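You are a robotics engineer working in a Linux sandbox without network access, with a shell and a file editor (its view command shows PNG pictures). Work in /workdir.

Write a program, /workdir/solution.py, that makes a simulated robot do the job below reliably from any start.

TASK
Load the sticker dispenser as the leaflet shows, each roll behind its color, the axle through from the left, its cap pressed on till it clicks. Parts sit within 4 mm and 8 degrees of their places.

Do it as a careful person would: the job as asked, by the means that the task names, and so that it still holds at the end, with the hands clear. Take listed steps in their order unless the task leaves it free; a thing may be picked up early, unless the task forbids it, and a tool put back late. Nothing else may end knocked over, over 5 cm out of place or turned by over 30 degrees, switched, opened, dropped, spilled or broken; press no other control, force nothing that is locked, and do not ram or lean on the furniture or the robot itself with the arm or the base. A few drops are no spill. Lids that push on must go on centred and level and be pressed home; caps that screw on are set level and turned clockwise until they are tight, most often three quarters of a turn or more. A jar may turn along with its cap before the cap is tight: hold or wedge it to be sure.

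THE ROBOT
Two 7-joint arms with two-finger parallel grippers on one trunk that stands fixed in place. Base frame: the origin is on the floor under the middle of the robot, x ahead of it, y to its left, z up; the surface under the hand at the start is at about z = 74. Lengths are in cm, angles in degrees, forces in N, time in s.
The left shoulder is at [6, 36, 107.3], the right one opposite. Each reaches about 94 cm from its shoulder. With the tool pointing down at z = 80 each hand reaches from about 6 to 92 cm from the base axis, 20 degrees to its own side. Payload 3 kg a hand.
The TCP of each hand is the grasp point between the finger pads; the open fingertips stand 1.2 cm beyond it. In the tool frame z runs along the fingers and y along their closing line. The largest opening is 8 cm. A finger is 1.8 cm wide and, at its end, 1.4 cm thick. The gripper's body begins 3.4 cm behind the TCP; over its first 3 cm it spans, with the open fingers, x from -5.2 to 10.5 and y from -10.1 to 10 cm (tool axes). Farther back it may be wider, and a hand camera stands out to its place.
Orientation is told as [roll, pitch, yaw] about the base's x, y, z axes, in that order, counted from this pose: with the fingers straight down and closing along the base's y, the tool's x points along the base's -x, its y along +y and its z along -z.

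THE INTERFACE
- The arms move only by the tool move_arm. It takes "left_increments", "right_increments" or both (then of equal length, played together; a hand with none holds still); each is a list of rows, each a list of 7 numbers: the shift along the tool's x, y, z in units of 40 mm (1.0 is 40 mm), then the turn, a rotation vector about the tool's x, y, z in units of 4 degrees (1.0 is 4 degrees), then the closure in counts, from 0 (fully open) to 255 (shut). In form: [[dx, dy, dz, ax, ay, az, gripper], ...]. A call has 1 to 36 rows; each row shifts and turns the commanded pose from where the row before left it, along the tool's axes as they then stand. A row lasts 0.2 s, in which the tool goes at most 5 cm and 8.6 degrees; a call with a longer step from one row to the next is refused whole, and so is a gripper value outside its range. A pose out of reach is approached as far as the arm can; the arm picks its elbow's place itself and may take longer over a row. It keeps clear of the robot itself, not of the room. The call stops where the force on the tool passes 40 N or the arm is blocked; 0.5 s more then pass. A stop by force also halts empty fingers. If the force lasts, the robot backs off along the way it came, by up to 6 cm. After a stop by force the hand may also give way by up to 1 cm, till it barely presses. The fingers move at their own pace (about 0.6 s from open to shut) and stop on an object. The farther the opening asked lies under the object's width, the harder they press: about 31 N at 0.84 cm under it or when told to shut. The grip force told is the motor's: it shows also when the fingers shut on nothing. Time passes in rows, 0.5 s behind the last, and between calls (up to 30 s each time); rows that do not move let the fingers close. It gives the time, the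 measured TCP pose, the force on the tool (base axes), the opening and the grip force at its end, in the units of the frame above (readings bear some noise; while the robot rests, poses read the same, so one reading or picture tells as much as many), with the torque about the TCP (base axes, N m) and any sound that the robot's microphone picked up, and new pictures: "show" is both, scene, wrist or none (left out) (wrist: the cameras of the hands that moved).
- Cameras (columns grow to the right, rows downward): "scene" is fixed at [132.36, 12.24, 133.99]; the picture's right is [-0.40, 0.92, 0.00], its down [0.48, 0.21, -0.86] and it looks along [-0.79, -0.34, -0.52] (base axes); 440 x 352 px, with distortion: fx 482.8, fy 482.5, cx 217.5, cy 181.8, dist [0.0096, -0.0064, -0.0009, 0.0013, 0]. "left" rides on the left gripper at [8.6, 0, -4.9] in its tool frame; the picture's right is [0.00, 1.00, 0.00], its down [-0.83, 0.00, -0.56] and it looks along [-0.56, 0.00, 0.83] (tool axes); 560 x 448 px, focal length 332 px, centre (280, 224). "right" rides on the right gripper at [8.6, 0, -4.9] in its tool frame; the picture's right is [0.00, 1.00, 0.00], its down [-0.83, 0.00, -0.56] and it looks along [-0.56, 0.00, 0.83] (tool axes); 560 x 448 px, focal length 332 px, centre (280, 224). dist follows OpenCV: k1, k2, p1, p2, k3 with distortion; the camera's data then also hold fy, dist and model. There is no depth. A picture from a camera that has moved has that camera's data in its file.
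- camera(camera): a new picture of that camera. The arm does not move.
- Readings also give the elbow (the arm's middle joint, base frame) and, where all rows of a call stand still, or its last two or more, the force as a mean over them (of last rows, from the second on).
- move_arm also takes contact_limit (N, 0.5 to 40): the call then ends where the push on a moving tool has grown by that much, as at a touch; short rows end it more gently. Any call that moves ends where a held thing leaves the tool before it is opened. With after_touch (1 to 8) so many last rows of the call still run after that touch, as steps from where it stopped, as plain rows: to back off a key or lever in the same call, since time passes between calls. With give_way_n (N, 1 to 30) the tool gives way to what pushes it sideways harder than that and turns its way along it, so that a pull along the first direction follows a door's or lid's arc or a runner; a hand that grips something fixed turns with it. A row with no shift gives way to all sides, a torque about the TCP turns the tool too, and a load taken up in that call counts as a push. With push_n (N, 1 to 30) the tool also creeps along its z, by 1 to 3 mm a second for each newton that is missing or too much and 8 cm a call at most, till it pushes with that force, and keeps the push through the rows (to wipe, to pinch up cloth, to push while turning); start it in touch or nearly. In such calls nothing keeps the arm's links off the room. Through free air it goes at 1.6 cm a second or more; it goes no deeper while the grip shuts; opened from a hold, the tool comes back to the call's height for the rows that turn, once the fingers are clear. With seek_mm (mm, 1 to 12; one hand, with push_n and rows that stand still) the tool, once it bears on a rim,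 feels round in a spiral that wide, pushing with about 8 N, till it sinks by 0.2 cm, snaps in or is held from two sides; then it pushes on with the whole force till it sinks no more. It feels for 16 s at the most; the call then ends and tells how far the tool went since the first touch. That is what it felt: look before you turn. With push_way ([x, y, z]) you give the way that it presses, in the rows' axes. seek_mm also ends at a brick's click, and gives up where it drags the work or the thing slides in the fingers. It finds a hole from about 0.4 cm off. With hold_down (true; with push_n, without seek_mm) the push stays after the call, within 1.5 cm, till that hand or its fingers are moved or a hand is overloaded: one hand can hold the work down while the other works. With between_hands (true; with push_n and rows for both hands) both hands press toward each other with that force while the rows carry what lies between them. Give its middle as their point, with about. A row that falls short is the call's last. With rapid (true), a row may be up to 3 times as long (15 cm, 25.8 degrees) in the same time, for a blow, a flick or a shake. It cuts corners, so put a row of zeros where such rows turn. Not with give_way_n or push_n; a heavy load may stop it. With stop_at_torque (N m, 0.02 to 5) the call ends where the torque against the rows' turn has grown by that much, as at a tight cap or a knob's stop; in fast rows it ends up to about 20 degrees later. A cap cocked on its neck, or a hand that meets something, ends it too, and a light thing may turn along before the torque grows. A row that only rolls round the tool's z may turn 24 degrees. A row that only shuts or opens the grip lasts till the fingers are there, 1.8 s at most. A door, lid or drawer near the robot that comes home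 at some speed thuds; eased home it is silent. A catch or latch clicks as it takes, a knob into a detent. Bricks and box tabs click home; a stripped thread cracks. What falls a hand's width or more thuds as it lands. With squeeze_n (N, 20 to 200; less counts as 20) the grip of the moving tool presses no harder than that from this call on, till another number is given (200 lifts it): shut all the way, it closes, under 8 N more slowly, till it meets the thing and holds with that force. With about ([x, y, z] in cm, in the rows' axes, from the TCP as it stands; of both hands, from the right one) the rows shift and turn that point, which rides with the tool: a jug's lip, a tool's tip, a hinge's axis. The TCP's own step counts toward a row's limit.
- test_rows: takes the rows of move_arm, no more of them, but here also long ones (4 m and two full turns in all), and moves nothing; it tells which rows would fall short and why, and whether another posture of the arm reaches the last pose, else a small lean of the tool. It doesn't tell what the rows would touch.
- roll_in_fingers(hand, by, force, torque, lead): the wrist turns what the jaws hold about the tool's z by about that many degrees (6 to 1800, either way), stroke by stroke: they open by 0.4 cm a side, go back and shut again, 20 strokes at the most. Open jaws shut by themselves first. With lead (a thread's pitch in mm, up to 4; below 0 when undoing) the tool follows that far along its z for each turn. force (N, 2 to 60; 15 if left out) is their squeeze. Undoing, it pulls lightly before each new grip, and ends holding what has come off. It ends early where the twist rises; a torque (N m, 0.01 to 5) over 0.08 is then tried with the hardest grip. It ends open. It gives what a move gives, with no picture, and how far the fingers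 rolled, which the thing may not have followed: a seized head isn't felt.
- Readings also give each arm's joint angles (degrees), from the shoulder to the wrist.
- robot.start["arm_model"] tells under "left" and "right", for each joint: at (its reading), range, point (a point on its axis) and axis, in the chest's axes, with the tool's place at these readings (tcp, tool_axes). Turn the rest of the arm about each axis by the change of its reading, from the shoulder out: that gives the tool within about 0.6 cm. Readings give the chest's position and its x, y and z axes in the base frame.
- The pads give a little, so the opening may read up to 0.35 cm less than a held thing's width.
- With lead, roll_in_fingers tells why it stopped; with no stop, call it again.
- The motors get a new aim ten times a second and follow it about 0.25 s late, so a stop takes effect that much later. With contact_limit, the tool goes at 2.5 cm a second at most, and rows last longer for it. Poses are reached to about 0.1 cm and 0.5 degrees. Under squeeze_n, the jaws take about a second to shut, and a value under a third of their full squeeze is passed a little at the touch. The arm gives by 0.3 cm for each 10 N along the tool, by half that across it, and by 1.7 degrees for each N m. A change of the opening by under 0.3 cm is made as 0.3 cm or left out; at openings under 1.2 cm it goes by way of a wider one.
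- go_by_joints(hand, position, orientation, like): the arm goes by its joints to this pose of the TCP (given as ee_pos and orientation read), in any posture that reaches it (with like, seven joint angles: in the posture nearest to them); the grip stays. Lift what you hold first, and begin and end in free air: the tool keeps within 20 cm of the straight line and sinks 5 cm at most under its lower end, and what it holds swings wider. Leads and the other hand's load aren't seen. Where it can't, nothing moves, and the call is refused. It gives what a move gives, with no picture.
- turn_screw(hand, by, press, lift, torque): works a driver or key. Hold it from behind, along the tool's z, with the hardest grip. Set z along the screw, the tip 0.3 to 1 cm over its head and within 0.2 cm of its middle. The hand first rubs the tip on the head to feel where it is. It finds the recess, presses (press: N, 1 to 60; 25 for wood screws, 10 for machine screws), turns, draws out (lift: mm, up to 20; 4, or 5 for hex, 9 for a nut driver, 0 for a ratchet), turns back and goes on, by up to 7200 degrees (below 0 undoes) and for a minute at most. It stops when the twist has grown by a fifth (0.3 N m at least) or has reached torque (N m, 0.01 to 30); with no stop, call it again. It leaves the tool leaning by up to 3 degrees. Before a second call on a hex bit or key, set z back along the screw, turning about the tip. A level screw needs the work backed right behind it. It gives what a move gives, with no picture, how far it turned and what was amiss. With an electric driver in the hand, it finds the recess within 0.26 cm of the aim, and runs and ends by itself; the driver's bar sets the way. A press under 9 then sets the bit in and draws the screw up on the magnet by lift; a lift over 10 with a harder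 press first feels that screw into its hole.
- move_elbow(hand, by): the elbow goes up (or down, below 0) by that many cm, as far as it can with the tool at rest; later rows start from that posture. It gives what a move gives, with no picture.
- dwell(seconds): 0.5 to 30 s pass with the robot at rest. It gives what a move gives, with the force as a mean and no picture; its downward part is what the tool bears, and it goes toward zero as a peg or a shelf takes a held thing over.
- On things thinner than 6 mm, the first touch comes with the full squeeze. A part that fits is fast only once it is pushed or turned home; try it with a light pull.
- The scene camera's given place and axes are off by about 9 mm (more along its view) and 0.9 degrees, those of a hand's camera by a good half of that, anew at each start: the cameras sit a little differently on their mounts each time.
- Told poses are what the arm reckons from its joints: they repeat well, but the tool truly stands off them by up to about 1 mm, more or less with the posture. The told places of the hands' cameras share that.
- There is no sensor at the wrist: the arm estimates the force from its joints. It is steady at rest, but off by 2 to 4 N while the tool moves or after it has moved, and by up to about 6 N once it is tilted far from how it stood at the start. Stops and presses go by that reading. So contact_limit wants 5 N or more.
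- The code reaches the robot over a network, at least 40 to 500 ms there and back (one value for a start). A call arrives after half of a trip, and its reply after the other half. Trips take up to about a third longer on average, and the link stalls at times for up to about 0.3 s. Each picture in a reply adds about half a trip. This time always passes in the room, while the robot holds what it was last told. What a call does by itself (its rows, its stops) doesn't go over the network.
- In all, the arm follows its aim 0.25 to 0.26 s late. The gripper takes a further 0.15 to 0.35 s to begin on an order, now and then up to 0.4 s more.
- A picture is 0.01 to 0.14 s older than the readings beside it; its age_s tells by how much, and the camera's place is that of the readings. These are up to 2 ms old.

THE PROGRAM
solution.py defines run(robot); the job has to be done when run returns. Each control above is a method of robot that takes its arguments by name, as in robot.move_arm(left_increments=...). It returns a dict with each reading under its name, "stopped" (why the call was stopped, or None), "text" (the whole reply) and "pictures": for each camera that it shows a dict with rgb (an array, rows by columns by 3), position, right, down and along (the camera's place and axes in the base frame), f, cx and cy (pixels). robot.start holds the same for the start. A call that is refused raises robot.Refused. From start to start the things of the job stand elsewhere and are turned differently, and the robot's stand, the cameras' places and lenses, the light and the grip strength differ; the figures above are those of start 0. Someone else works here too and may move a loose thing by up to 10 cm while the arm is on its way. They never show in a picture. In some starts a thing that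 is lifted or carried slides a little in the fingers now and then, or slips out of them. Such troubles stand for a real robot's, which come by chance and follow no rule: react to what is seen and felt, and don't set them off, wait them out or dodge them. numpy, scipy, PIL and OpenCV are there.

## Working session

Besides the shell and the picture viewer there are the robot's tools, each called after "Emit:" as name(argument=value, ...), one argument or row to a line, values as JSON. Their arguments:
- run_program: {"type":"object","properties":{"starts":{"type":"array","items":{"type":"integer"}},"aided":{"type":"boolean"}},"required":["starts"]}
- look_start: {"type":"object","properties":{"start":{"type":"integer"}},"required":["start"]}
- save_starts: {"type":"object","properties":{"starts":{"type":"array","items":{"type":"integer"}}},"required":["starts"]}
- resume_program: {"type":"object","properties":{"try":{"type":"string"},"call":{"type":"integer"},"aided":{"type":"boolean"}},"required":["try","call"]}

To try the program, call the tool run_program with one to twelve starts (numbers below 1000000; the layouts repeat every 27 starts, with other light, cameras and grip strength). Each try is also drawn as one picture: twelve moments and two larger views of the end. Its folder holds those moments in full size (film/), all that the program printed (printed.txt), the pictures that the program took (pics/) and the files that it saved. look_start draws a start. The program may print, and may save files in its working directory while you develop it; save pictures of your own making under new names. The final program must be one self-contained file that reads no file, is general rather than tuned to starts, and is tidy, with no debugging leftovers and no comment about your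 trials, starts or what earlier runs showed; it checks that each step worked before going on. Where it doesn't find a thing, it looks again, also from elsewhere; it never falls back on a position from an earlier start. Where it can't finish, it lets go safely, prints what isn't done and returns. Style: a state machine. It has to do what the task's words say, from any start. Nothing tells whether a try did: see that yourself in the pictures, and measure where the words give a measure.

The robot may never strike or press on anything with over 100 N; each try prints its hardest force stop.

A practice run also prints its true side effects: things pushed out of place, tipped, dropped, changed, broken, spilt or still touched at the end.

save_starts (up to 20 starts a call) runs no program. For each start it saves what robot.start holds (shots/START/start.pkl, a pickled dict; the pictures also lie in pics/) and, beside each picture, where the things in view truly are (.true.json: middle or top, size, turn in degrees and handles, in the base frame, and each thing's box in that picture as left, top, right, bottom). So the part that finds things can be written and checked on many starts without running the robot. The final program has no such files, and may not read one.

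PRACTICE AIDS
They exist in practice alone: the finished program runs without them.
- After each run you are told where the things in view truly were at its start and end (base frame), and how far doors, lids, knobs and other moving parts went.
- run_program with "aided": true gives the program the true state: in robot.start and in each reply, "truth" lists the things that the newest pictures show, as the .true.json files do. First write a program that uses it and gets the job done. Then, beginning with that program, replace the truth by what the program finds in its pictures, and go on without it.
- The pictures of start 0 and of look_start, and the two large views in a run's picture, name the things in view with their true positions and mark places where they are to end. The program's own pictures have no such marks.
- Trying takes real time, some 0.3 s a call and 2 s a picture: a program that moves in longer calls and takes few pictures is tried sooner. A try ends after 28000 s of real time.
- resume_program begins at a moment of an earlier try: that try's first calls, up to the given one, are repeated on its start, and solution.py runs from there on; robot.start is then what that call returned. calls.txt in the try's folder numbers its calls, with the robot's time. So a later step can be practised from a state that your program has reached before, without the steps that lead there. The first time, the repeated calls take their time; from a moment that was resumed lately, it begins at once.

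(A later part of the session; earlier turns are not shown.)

```bash
cd /workdir; ls; ls src v runs 2>/dev/null | head -120; cat src/a_geom.py src/b_shapes.py
```

```text
ba.py
cal0.pkl
cal1.pkl
dv.py
f2.py
f3.py
fitdim.py
frame0.pkl
frame1.pkl
hand.py
kin.py
lay.py
mn.py
pads.pkl
pics
rect.py
runs
shots
solution.py
src
start0
sv.py
t1.py
t2.py
t3.py
t4.py
t5.py
t6.py
t7.py
t8.py
t9.py
tr.py
v
vs.py
runs:
003_start0
004_start0
005_start0
006_start0
007_start0
008_start0
009_start0
010_start0
011_start0
012_start0
013_start100
013_start101
013_start102
013_start103
013_start104
013_start105
013_start106
013_start107
013_start108
013_start109
013_start110
013_start111
014_start112
014_start113
014_start114
014_start115
014_start116
014_start117
014_start118
014_start119
015_start120
015_start121
015_start122
015_start123
015_start124
015_start125
015_start126

src:
a_geom.py
b_shapes.py
c_vision.py
d_bench.py
e1.py
e10.py
e11.py
e2.py
e3.py
e4.py
e5.py
e6.py
e7.py
e8.py
e9.py
k0.py
m0.py
xl2.py
xlib.py

v:
a.png
all.png
b.png
c.png
cal_100.pkl
cal_101.pkl
cal_102.pkl
cal_103.pkl
cal_104.pkl
cal_105.pkl
cal_106.pkl
cal_107.pkl
cal_108.pkl
cal_109.pkl
cal_110.pkl
cal_111.pkl
cal_112.pkl
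cal_113.pkl
cal_114.pkl
cal_115.pkl
cal_116.pkl
cal_117.pkl
cal_118.pkl
cal_119.pkl
cal_120.pkl
cal_121.pkl
cal_122.pkl
cal_123.pkl
cal_124.pkl
cal_125.pkl
cal_126.pkl
d.png
lay.png
o1
o2
scene0.png
scene1.png
scene2.png
import collections
import functools
import itertools

import cv2
import numpy as np
from scipy import ndimage
from scipy.spatial.transform import Rotation

# Lengths are in cm, angles in degrees. A pose is a 4 x 4 matrix; most helpers take stacks of them.

X, Y, Z = AXES = np.eye(3)


def unit(v):
    return v / (np.linalg.norm(v, axis=-1, keepdims=True) + 1e-12)


def grid(*ranges):
    return np.stack(np.meshgrid(*ranges, indexing="ij"), -1).reshape(-1, len(ranges))


def steps(reach, step):
    return np.arange(-round(reach / step), round(reach / step) + 1) * step


def shift(x=0.0, y=0.0, z=0.0):
    offset = np.stack(np.broadcast_arrays(x, y, z), -1)
    pose = np.tile(np.eye(4), offset.shape[:-1] + (1, 1))
    pose[..., :3, 3] = offset
    return pose


def turn(axis, angle):
    angle = np.radians(np.asarray(angle, float))[..., None, None]
    cross = np.zeros((4, 4))
    cross[:3, :3] = np.cross(AXES, axis)
    return np.eye(4) + np.sin(angle) * cross + (1 - np.cos(angle)) * (cross @ cross)


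def twist(offset, rotvec):
    pose = shift(*offset)
    pose[:3, :3] = Rotation.from_rotvec(rotvec).as_matrix()
    return pose


def inverse(pose):
    return np.linalg.inv(pose)


def carry(pose, points):
    return np.insert(points, 3, 1, -1) @ np.swapaxes(pose[..., :3, :], -1, -2).copy()


def coordinates(pose, points):
    """Like carry for a single pose, but with x, y and z as three arrays."""
    return (pose[:3, :3] @ points.reshape(-1, 3).T + pose[:3, 3:]).reshape((3,) + points.shape[:-1])


def where(pose):
    return pose[..., :3, 3]


def rotvec(pose):
    return Rotation.from_matrix(pose[..., :3, :3]).as_rotvec()


def heading(pose):
    return np.degrees(np.arctan2(pose[..., 1, 0], pose[..., 0, 0]))


def apart(a, b):
    """Distance and angle between two poses."""
    return np.linalg.norm(where(a) - where(b)), np.degrees(np.linalg.norm(rotvec(inverse(a) @ b)))


def between(a, b, count):
    """Poses along the straight way from a (left out) to b."""
    spin = rotvec(inverse(a) @ b)
    return np.array([shift(*(where(b) - where(a)) * t) @ a @ twist(0 * X, spin * t)
                     for t in np.arange(1, count + 1) / count])


FINGERS_DOWN = turn(Y, 180)


class Kinematics:
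    """One arm's joints, from the model that the robot gives."""

    def __init__(self, start, side):
        model = start["arm_model"][side]
        self.chest = shift(*start["chest position"])
        self.chest[:3, :3] = np.transpose(start["chest axes"])
        self.axes = unit(np.array(model["axis"]))
        self.points = np.array(model["point"])
        self.at = np.array(model["at"])
        self.low, self.high = np.transpose(model["range"])
        self.tool = shift(*model["tcp"])
        self.tool[:3, :3] = Rotation.from_matrix(np.transpose(model["tool_axes"])).as_matrix()
        self.shoulder = carry(self.chest, self.points[:1])[0]

    def forward(self, joints):
        """The tool's pose, and a point on and the direction of each joint's axis."""
        link, points, axes = np.tile(self.chest, joints.shape[:-1] + (1, 1)), [], []
        for j, (axis, point) in enumerate(zip(self.axes, self.points)):
            points.append(link[..., :3, :3] @ point + where(link))
            axes.append(link[..., :3, :3] @ axis)
            step = turn(axis, joints[..., j] - self.at[j])
            step[..., :3, 3] = point - step[..., :3, :3] @ point
            link = link @ step
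        return link @ self.tool, np.stack(points, -2), np.stack(axes, -2)

    def step(self, joints, goal, free=np.ones(7)):
        """The least change of the free joints that brings the tool toward goal, and the miss before it."""
        tool, points, axes = self.forward(joints)
        swing = 0.5 * np.cross(tool[..., :3, :3], goal[..., :3, :3], axis=-2).sum(-1)
        miss = np.concatenate([(where(goal) - where(tool)) / 30, swing], -1)
        slope = np.concatenate([np.cross(axes, where(tool)[..., None, :] - points) / 30, axes], -1) * free[:, None]
        normal = np.swapaxes(slope, -1, -2) @ slope + 1e-4 * np.eye(6)
        change = np.degrees(slope @ np.linalg.solve(normal, miss[..., None]))[..., 0]
        change /= np.maximum(1, abs(change).max(-1, keepdims=True) / 25)
        return joints + change, 30 * np.linalg.norm(miss, axis=-1)

    def solve(self, goals):
        """Joints that reach the goals with the elbow straight above the arm; NaN where there are none."""
        reach = where(goals) - 20 * goals[..., :3, 2] - self.shoulder
        stretch = np.clip((np.linalg.norm(reach, axis=-1) - 40) / 40, 0, 1)
        joints = np.array([0, 0, 0, 140, 0, 45, -45]) + stretch[..., None] * [0, 50, 0, -70, 0, 10, 0]
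        joints[..., 0] = np.degrees(np.arctan2(reach[..., 1], reach[..., 0])) * np.sign(self.axes[0, 2])
        tool, _, axes = self.forward(joints)
        local = inverse(tool) @ goals
        roll = np.degrees(np.arctan2(local[..., 1, 0] - local[..., 0, 1], local[..., 0, 0] + local[..., 1, 1]))
        joints[..., 6] += roll * np.sign((axes[..., 6, :] * tool[..., :3, 2]).sum(-1))
        for _ in range(12):
            joints, miss = self.step(joints, goals, np.arange(7) != 2)
        middle = (self.low[6] + self.high[6]) / 2
        joints[..., 6] = (joints[..., 6] - middle + 180) % 360 - 180 + middle
        return np.where(miss[..., None] < 0.05, joints, np.nan)

    def follow(self, joints, poses):
        """The joints through which the arm passes when its tool is led through poses."""
        path = []
        for goal in poses:
            for _ in range(4):
                joints, miss = self.step(joints, goal)
            path.append(np.where(miss[..., None] < 0.1, joints, np.nan))


class Solids:
    """Blocks and rods: a pose and half sizes for each. A rod lies along its own x."""

    def __init__(self, poses=(), halves=(), rods=()):
        self.poses = np.reshape(poses, (-1, 4, 4))
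        self.halves = np.reshape(halves, (-1, 3))
        self.rods = np.array(rods, bool)

    def __add__(self, other):
        return Solids(np.r_[self.poses, other.poses], np.r_[self.halves, other.halves], np.r_[self.rods, other.rods])

    def at(self, pose):
        return Solids(pose @ self.poses, self.halves, self.rods)

    def __getitem__(self, chosen):
        return Solids(self.poses[chosen], self.halves[chosen], self.rods[chosen])

    def around(self, a, b, radius):
        """The solids that may come within radius of the line from a to b."""
        offsets, way = where(self.poses) - a, b - a
        offsets = offsets - np.clip(offsets @ way / (way @ way + 1e-9), 0, 1)[:, None] * way
        return self[np.linalg.norm(offsets, axis=1) < radius + np.linalg.norm(self.halves, axis=1)]

    def distance(self, points):
        """How far each point lies outside the nearest solid; below 0 inside."""
        least = np.full(points.shape[:-1], np.inf)
        for back, half, rod in zip(inverse(self.poses), self.halves, self.rods):
            x, y, z = abs(coordinates(back, points))
            over = [x - half[0], np.hypot(y, z) - half[1]] if rod else [x - half[0], y - half[1], z - half[2]]
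            outside = np.sqrt(sum(np.maximum(side, 0) ** 2 for side in over))
            least = np.minimum(least, outside + np.minimum(np.maximum.reduce(over), 0))
        return least

    def hide(self, points, eye):
        """Which points lie behind a solid, seen from the eye."""
        hidden = np.zeros(points.shape[:-1], bool)
        for back, half, rod in zip(inverse(self.poses), self.halves - 0.02, self.rods):
            start = coordinates(back, points)
            ray = coordinates(back, eye + np.zeros(points.shape[:-2] + (3,)))[..., None] - start + 1e-9
            enter, leave = 0, 1
            for k in range(1 if rod else 3):
                middle, spread = -start[k] / ray[k], half[k] / abs(ray[k])
                enter, leave = np.maximum(enter, middle - spread), np.minimum(leave, middle + spread)
            if rod:
                square = ray[1] ** 2 + ray[2] ** 2
                middle = -(start[1] * ray[1] + start[2] * ray[2]) / square
                spread = np.sqrt(np.maximum(middle ** 2 - (start[1] ** 2 + start[2] ** 2 - half[1] ** 2) / square, 0))
                enter, leave = np.maximum(enter, middle - spread), np.minimum(leave, middle + spread)
            hidden |= leave > enter
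        return hidden


def block(x, y, z):
    """The block that fills three ranges."""
    ends = np.array([x, y, z], float)
    return Solids(shift(*ends.mean(1)), np.ptp(ends, axis=1) / 2, [False])


def span(half, middle=0.0):
    return middle - half, middle + half


ALONG_Z = turn(Y, -90)


class Shape:
    """What a thing looks like: its solids, points along its edges, and patches of known colour."""

    def __init__(self, step=0.5):
        self.step, self.solids = step, Solids()
        self.points, self.tangents = np.zeros((2, 0, 3))
        self.outlined, self.patches = [], []

    def line(self, a, b):
        way = np.subtract(b, a)
        count = max(2, round(np.linalg.norm(way) / self.step))
        self.points = np.r_[self.points, a + np.linspace(0, 1, count + 2)[1:-1, None] * way]
        self.tangents = np.r_[self.tangents, np.tile(unit(way), (count, 1))]

    def rectangle(self, x, y, z):
        corners = [(x[0], y[0], z), (x[1], y[0], z), (x[1], y[1], z), (x[0], y[1], z)]
        for k in range(4):
            self.line(corners[k - 1], corners[k])

    def ring(self, pose, radius, count=14):
        around = pose @ turn(X, np.arange(count) * 360 / count)
        self.points = np.r_[self.points, where(around) + radius * around[:, :3, 1]]
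        self.tangents = np.r_[self.tangents, around[:, :3, 2]]

    def box(self, x, y, z, foot=True):
        self.solids += block(x, y, z)
        for level in z if foot else z[1:]:
            self.rectangle(x, y, level)
        for corner in itertools.product(x, y):
            self.line((*corner, z[0]), (*corner, z[1]))

    def rod(self, pose, x, radius, rims=14):
        self.solids += Solids(pose @ shift(np.mean(x)), (np.ptp(x) / 2, radius, radius), [True])
        self.outlined.append((pose, np.linspace(*x, max(3, round(np.ptp(x) / self.step)) + 2)[1:-1], radius))
        for end in x if rims else ():
            self.ring(pose @ shift(end), radius, rims)

    def patch(self, tint, x, y, z, pose=shift()):
        self.patches.append((tint, carry(pose, grid(*map(np.atleast_1d, (x, y, z))))))

    @property
    def radius(self):
        return np.linalg.norm(self.points, axis=1).mean()

    def edges(self, eye):
        """Points and directions of the edges, with the outlines that the rods show to the eye."""
        lead = eye.shape[:-1] + (1, 1)
        points, tangents = [np.tile(self.points, lead)], [self.tangents]
        for pose, stations, radius in self.outlined:
            axis, ray = pose[:3, 0], eye - where(pose)
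            ray = ray - (ray @ axis)[..., None] * axis
            lean = np.minimum(radius / np.linalg.norm(ray, axis=-1, keepdims=True), 1)
            for side in (-1, 1):
                out = lean * unit(ray) + side * np.sqrt(1 - lean ** 2) * np.cross(axis, unit(ray))
                points.append(where(pose) + radius * out[..., None, :] + stations[:, None] * axis)
                tangents.append(np.tile(axis, (len(stations), 1)))
        return np.concatenate(points, -2), np.concatenate(tangents)


# The dispenser's axes: x along the axle from the left to the right, y to the back, z up from the table.
# Each part's own axes are those that it has when it is in its place.
AXLE_Y, AXLE_Z, WALL_X, SLOT_X, PIN_X, PIN_Y = 1.4, 4.4, 6.05, 2.017, 5.8, -3.42
BAYS = {"green": -4.04, "yellow": 0.0, "red": 4.04}


def frame_shape():
    shape = Shape()
    shape.box(span(7.5), span(5.5), (0, 1.18), foot=False)
    shape.patch("blue", (0, -4, 4), (1.4, -3, 4.6), 1.5)
    shape.patch("table", span(9), span(7), 0)
    for side in (-1, 1):
        shape.box((side * 5.545, side * WALL_X), span(3.51, 1.41), (1.18, 6))
        shape.ring(shift(side * 5.545, AXLE_Y, AXLE_Z), 0.6)
        shape.ring(shift(side * WALL_X, AXLE_Y, AXLE_Z), 0.7)
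        shape.box(span(0.54, side * SLOT_X), span(3.85, 1.41), (1.18, 2.8), foot=False)
        shape.rectangle(span(0.374, side * SLOT_X), span(3.71, 1.41), 2.8)
        post = shift(side * PIN_X, PIN_Y) @ ALONG_Z
        shape.rod(post, (1.18, 2.6), 0.59, rims=10)
        shape.rod(post, (2.6, 4.0), 0.28, rims=0)
        shape.ring(post @ shift(4.3), 0.18, 6)
        shape.solids += block(span(5.5), (AXLE_Y + side * 2.2, AXLE_Y + side * 2.43), (1.18, 2.4))
    for tint, x in BAYS.items():
        shape.rectangle(span(1.68, x), span(0.63, -4.714), 1.18)
        shape.patch(tint, span(1.35, x), span(0.3, -4.714), 1.18)
        for y in span(2.43, AXLE_Y):
            shape.line((x - 1.3, y, 2.58), (x + 1.3, y, 2.58))
    return shape


def plate_shape():
    shape = Shape()
    shape.box(span(0.2), span(3.5), span(3.7))
    for x in span(0.2):
        shape.ring(shift(x, 0, -0.5), 0.65)
    shape.patch("grey", 0, (0, -2.7, 2.7), (1.2, 2.6))
    shape.patch("pale", 0, (0, -1.5, 1.5, -3, 3), 3.65)
    return shape


def roll_shape(tint):
    shape = Shape()
    shape.rod(shift(), span(1.25), 2.8, rims=28)
    for x in span(1.25):
        shape.ring(shift(x), 1.25)
    shape.patch(tint, (0, -0.8, 0.8), (0, -1.5, 1.5), (0, -1.5, 1.5))
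    return shape


def axle_shape():
    shape = Shape(0.7)
    shape.rod(shift(), (-7.58, -5.83), 1.1)
    shape.rod(shift(), (-5.83, 6.9), 0.5, rims=0)
    shape.patch("metal", (-4, -2, 0, 2, 4, 6), 0, 0)
    shape.patch("black", (-6.7, -6.3, -7.1), span(0.5), 0)
    return shape


def cap_shape():
    shape = Shape(0.4)
    shape.rod(shift(), span(1.0), 1.1, rims=20)
    shape.patch("black", (0, -0.5, 0.5), span(0.5), span(0.5))
    shape.patch("table", 0, span(2), span(2))
    return shape


def bar_shape():
    shape = Shape(0.7)
    shape.box(span(6.6), span(0.7), span(0.7))
    for x, z in itertools.product(span(PIN_X), span(0.7)):
        shape.ring(shift(x, 0, z) @ ALONG_Z, 0.33, 10)
    shape.patch("metal", (0, -1.6, 1.6, -3.2, 3.2, -4.8, 4.8), 0, 0)
    shape.patch("table", (-7, 0, 7), span(2.2), 0)
    return shape


def leaflet_shape():
    """The leaflet, from the middle of its foot; it leans back toward +y."""
    shape, board = Shape(1.5), shift(0, 0, 0.45) @ turn(X, 60)
    for x in (-21, -10.1, 0, 10.1, 21):
        shape.line(*carry(board, np.array([(x, 1, 0), (x, 25, 0)])))
    for y in (0, 13.7, 30.1):
        shape.line(*carry(board, np.array([(-21, y, 0), (21, y, 0)])))
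    for x in (0, -19.5, 19.5):
        shape.patch("pale", span(0.5, x), (1.5, 12.5), 0, board)
    shape.patch("table", steps(18, 9), -1.5, 0)
    for x in span(24):
        shape.patch("table", x, (1, 3, 5), 0)
    shape.solids = block(span(21), (0, 30.1), (-0.5, 0)).at(board) + block(span(20), (9, 19), (0, 14))
    return shape


def table_edge_shape():
    shape = Shape(1.2)
    shape.line((-30, 0, 0), (30, 0, 0))
    shape.patch("table", steps(25, 5), 1, 0)
    return shape
```

```bash
cd /workdir; cat src/c_vision.py
```

```text
MOUNT = shift(8.6, 0, -4.9) @ turn(Y, -34.26) @ turn(Z, 90)
# Colours as log(red / green), log(blue / green) and log(green), counted from the table's: middle and spread.
TINTS = {"table": ((0, 0, 0), (0.03, 0.05, 0.4)), "black": ((-0.07, 0.17, -1.4), (0.08, 0.12, 0.55)),
         "blue": ((-0.21, 0.38, -0.9), (0.08, 0.12, 0.45)), "pale": ((-0.08, 0.17, 0.1), (0.06, 0.07, 0.5)),
         "metal": ((-0.07, 0.16, -0.1), (0.06, 0.09, 0.5)),
         "grey": ((-0.02, 0.08, -0.3), (0.05, 0.08, 0.25)), "green": ((-0.7, -0.45, -0.5), (0.35, 0.35, 1)),
         "red": ((0.8, 0.1, -0.9), (0.4, 0.25, 1)), "yellow": ((0.03, -1.0, 0), (0.12, 0.45, 1))}
DIRECTIONS = 8


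def pad_shape(gap):
    """The two fingers at an opening, with the edges of their dark pads that the hand's camera sees."""
    shape = Shape(0.12)
    for side in (1, -1):
        for a, b in (((0.6, 0.25, 1.027), (0.6, 0.8, 1.027)), ((0.9, 0.892, -0.55), (0.9, 0.869, 0.8)),
                     ((0.85, 0.768, -0.728), (-0.65, 0.761, -0.728)), ((-0.72, 0.25, -0.758), (-0.72, 0.7, -0.758))):
            shape.line(*((np.array([a, b]) + [0, gap / 2, 0]) * [1, side, 1]))
        shape.patch("black", (0.7, -0.5), side * (gap / 2 + np.array([0.1, 0.6])), (-0.55, 0.75))
    return shape


def finger_blocks(gap):
    return sum((block(span(0.9), (side * gap / 2, side * (gap / 2 + 1.37)), (-0.75, 1.15))
                + block(span(1.0), (side * (gap / 2 + 0.8), side * (gap / 2 + 2.5)), (-3.6, -0.9))
                for side in (-1, 1)), Solids())


class Body:
    """A pose to be fitted: on the table, or riding with a hand's tool. It strays from home by about slack."""

    def __init__(self, shape, pose, slack, hand=None):
        self.shape, self.pose, self.home, self.hand = shape, pose, pose, hand
        self.slack = np.r_[slack[:3], np.radians(slack[3:])]
        self.support = 0.0

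    def placed(self, view, poses=None):
        poses = self.pose if poses is None else poses
        return view.tool @ poses if self.hand else poses

    def strayed(self):
        return np.r_[where(self.pose) - where(self.home), rotvec(self.pose @ inverse(self.home))]

    def slope(self, view, points, pull):
        """How the edge points move across their edges in the picture as this pose shifts and turns."""
        axes = view.tool[:3, :3] if self.hand else AXES
        return np.c_[pull @ axes, np.cross(points - where(self.placed(view)), pull) @ axes]

    def nudge(self, change):
        self.pose = twist(where(self.pose) + change[:3], change[3:]) @ shift(*-where(self.pose)) @ self.pose


class View:
    """A picture of a hand's camera."""

    def __init__(self, hand, picture, gap):
        told = shift(*picture["position"])
        told[:3, :3] = Rotation.from_matrix(np.c_[picture["right"], picture["down"], picture["along"]]).as_matrix()
        self.hand, self.tool, self.gap = hand, told @ inverse(MOUNT), gap
        self.focal, self.centre = picture["f"], np.array([picture["cx"], picture["cy"]]) - 0.5
        self.rgb = picture["rgb"].astype(np.float32) / 255
        self.size = np.array(self.rgb.shape[1::-1])
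        self.whole = np.pad(np.ones(self.size[::-1] - 12, np.uint8), 6)
        root = np.sqrt(self.rgb + 0.01)
        light = root @ np.float32([0.3, 0.55, 0.15])
        channels = np.dstack([light, 0.7 * (root[..., 0] - root[..., 1]), 0.7 * (light - root[..., 2])])
        self.image = cv2.GaussianBlur(channels, (0, 0), 0.6)
        logs = np.log(cv2.blur(self.rgb, (3, 3)) + 0.02)
        self.colours = np.dstack([logs[..., 0] - logs[..., 1], logs[..., 2] - logs[..., 1], logs[..., 1]])

    @property
    def camera(self):
        return self.hand.mount.placed(self)

    def project(self, points):
        x, y, z = coordinates(inverse(self.camera), points)
        scale = self.focal / np.maximum(z, 1e-3)
        return np.stack([x * scale + self.centre[0], y * scale + self.centre[1]], -1)

    def past_fingers(self):
        mask = self.whole.copy()
        fingers = finger_blocks(self.gap).at(self.tool)
        for corners in carry(fingers.poses, grid(*[span(1)] * 3) * (fingers.halves[:, None] + 0.05)):
            cv2.fillConvexPoly(mask, cv2.convexHull(self.project(corners).astype(np.int32)), 0)
        return mask

    def shows(self, pixels, shape=None):
        """Which pixels lie inside the picture and, unless the shape is the pads', clear of the fingers."""
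        return self.read(self.whole if shape is PADS else self.past_fingers, pixels) > 0

    def read(self, layers, pixels):
        columns, rows = (np.clip(pixels[..., k] + 0.5, 0, self.size[k] - 1).astype(int) for k in (0, 1))
        return layers[rows, columns]

    def tinted(self, tint):
        """How well each pixel goes with a colour, from 0 to 1."""
        middle, spread = np.array(TINTS[tint])
        scaled = cv2.transform(self.colours, np.c_[np.diag(1 / spread), -(self.hand.table_colour + middle) / spread])
        return np.exp(cv2.transform(scaled ** 2, np.full((1, 3), -0.5)))

    def lines(self):
        """For each pixel and direction, how plainly an edge across that direction runs nearby."""
        dx, dy = (cv2.Sobel(self.image, -1, *order, scale=1 / 8) for order in ((1, 0), (0, 1)))
        power = (dx ** 2 + dy ** 2).sum(-1) + 1e-9
        layers = []
        for angle in np.arange(DIRECTIONS, dtype=np.float32) * np.pi / DIRECTIONS:
            share = ((dx * np.cos(angle) + dy * np.sin(angle)) ** 2).sum(-1) / power
            layer = cv2.blur(share ** 8 * power / (power + 0.012 ** 2), (3, 3))
            layers.append(cv2.GaussianBlur(cv2.dilate(layer, np.ones((3, 3))), (0, 0), 1.5))
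        return np.dstack(layers) - 0.7 * np.mean(layers, 0)[..., None]

    def edges(self, shape, poses, screens, every=1):
        """A shape's edge points, their pixels, the directions across the edges, and which are in sight."""
        eye = where(inverse(poses) @ self.camera)
        local, tangents = (part[..., ::every, :] for part in shape.edges(eye))
        points = carry(poses, local)
        pixels = self.project(points)
        along = self.project(carry(poses, local + 0.01 * tangents)) - pixels
        middle = points.reshape(-1, 3).mean(0)
        screens = screens.around(middle, where(self.camera), np.linalg.norm(points - middle, axis=-1).max())
        seen = self.shows(pixels, shape) & ~shape.solids.hide(local, eye) & ~screens.hide(points, where(self.camera))
        return points, pixels, unit(along[..., ::-1] * [1, -1]), seen

    def nearest_edges(self, pixels, normals, reach):
        """How far along each normal the picture has an edge, and how plain that edge is (0 to 1)."""
        steps = np.arange(-reach - 1, reach + 1.01, 0.5)
        profile = 0
        for aside in (-1.5, -0.5, 0.5, 1.5):
            at = (pixels + aside * normals[:, ::-1] * [1, -1])[:, None] + steps[:, None] * normals[:, None]
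            profile += cv2.remap(self.image, at.astype(np.float32), None, cv2.INTER_CUBIC,
                                 borderMode=cv2.BORDER_REPLICATE) / 4
        slope, steps = np.linalg.norm(profile[:, 2:] - profile[:, :-2], axis=2), steps[2:-2]
        before, here, after = slope[:, :-2], slope[:, 1:-1], slope[:, 2:]
        merit = ((here > before) & (here >= after) & (here > 0.008)) * np.sqrt(np.minimum(here, 0.1))
        merit = merit * np.exp(-0.5 * (steps / (0.6 * reach)) ** 2)
        best = np.arange(len(merit)), merit.argmax(1)
        offsets = steps[best[1]] + (before - after)[best] / (4 * np.minimum((before - 2 * here + after)[best], -1e-9))
        found = merit[best] > 0
        return np.where(found, offsets, 0), found * np.minimum(here[best] / 0.04, 1)


def fit(sightings, free, reaches=(6, 4, 3, 2, 2, 1.5)):
    """Moves the free bodies till the edges of each sighting (view, body, screens) lie on those in its picture."""
    for body in free:
        body.support = 0.0
    for reach in reaches:
        slopes, offsets, weights, owners = [], [], [], []
        for view, body, screens in sightings:
            points, pixels, normals, seen = view.edges(body.shape, body.placed(view), screens)
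            if seen.sum() < 4:
                continue
            points, pixels, normals = points[seen], pixels[seen], normals[seen]
            offset, weight = view.nearest_edges(pixels, normals, reach)
            pull = np.stack([((view.project(points + 1e-4 * axis) - pixels) * normals).sum(1) / 1e-4
                             for axis in AXES], 1)
            slopes.append(np.hstack([((other is body) - (other is view.hand.mount)) * other.slope(view, points, pull)
                                     for other in free]))
            offsets.append(offset)
            weights.append(weight)
            owners += [body] * len(offset)
        if not slopes:
            return
        slope, offset, weight = map(np.concatenate, (slopes, offsets, weights))
        firmness = np.concatenate([body.slack for body in free]) ** -2
        strayed = np.concatenate([body.strayed() for body in free])
        miss = offset
        for _ in range(5):
            trust = weight / (1 + (miss / (0.3 * reach)) ** 2)
            change = np.linalg.solve(slope.T * trust @ slope + np.diag(firmness),
                                     slope.T @ (trust * offset) - firmness * strayed)
            miss = offset - slope @ change
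        for body, part in zip(free, change.reshape(-1, 6)):
            body.nudge(part)
    for body in set(owners):
        own = np.array([owner is body for owner in owners])
        body.support = (np.minimum(2 * weight, 1) * np.exp(-(miss / 1.0) ** 2))[own].sum() / (own.sum() + 0.15 * len(body.shape.points))


def colour_marks(body, poses, views):
    """For each pose, how well the pictures show the body's colours where they should be."""
    marks = []
    for tint, spots in body.shape.patches:
        if tint == "table" and body.hand:
            continue
        total, count, points = 0.1 * len(spots), 0.3 * len(spots), carry(poses, spots)
        for view in views:
            pixels = view.project(carry(view.tool, points) if body.hand else points)
            shown = view.shows(pixels, body.shape)
            total = total + (view.read(view.tinted(tint), pixels) * shown).sum(-1)
            count = count + shown.sum(-1)
        marks.append(np.log(total / count))
    return np.exp(np.mean(marks, 0))


def edge_marks(body, poses, views):
    """For each pose, how well the pictures show the body's edges where they should be."""
    total, count = 0, 0
    for view in views:
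        _, pixels, normals, seen = view.edges(body.shape, body.placed(view, poses), Solids(),
                                              1 + len(body.shape.points) // 150)
        direction = np.rint(np.arctan2(normals[..., 1], normals[..., 0]) / np.pi * DIRECTIONS).astype(int)
        marks = np.take_along_axis(view.read(view.lines, pixels), direction[..., None] % DIRECTIONS, -1)[..., 0]
        total, count = total + (marks * seen).sum(-1), count + seen.sum(-1)
    return total / (count + 0.15 * seen.shape[-1])


def best_of(body, poses, views, screens, tries=3, reaches=(6, 4, 3, 2, 2, 1.5)):
    """Gives the body the best of many poses, fitted to the edges. Returns a mark for it, from 0 to 1."""
    colour = colour_marks(body, poses, views)
    likely = np.argsort(-colour)[:800]
    poses = poses[likely]
    marks = edge_marks(body, poses, views) + 0.5 * colour[likely]
    spots, results = carry(poses, np.vstack([spots for _, spots in body.shape.patches])), []
    for _ in range(tries):
        best = marks.argmax()
        marks[np.linalg.norm(spots[:, :, None] - spots[best], axis=-1).min(-1).max(-1) < 0.3 + body.shape.radius / 8] = -1
        body.pose = body.home = poses[best]
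        fit([(view, body, screens) for view in views], [body], reaches)
        results.append((body.support * np.sqrt(colour_marks(body, body.pose, views)), body.pose, body.home))
    mark, body.pose, body.home = max(results, key=lambda result: result[0])
    return mark


def resting_poses(shape, rest, spots, views, screens, step):
    """Poses worth a closer look for a shape that rests on the table at one of the spots."""
    places = spots + where(rest)
    total, count = 0, 0.3
    for view in views:
        pixels = view.project(places)
        seen = view.shows(pixels) & ~screens.hide(places, where(view.camera))
        total = total + seen * view.read(cv2.dilate(view.tinted(shape.patches[0][0]), np.ones((7, 7))), pixels)
        count = count + seen
    marks = total / count * (screens.distance(places) > 0.8)
    likely = np.argsort(-marks)[:np.clip((marks > 0.6 * marks.max()).sum(), 1, 1500)]
    count = int(2 * np.pi * shape.radius / step)
    return (shift(*spots[likely].T)[:, None] @ turn(Z, np.arange(count) * 360 / count) @ rest).reshape(-1, 4, 4)


PADS = pad_shape(8)
```

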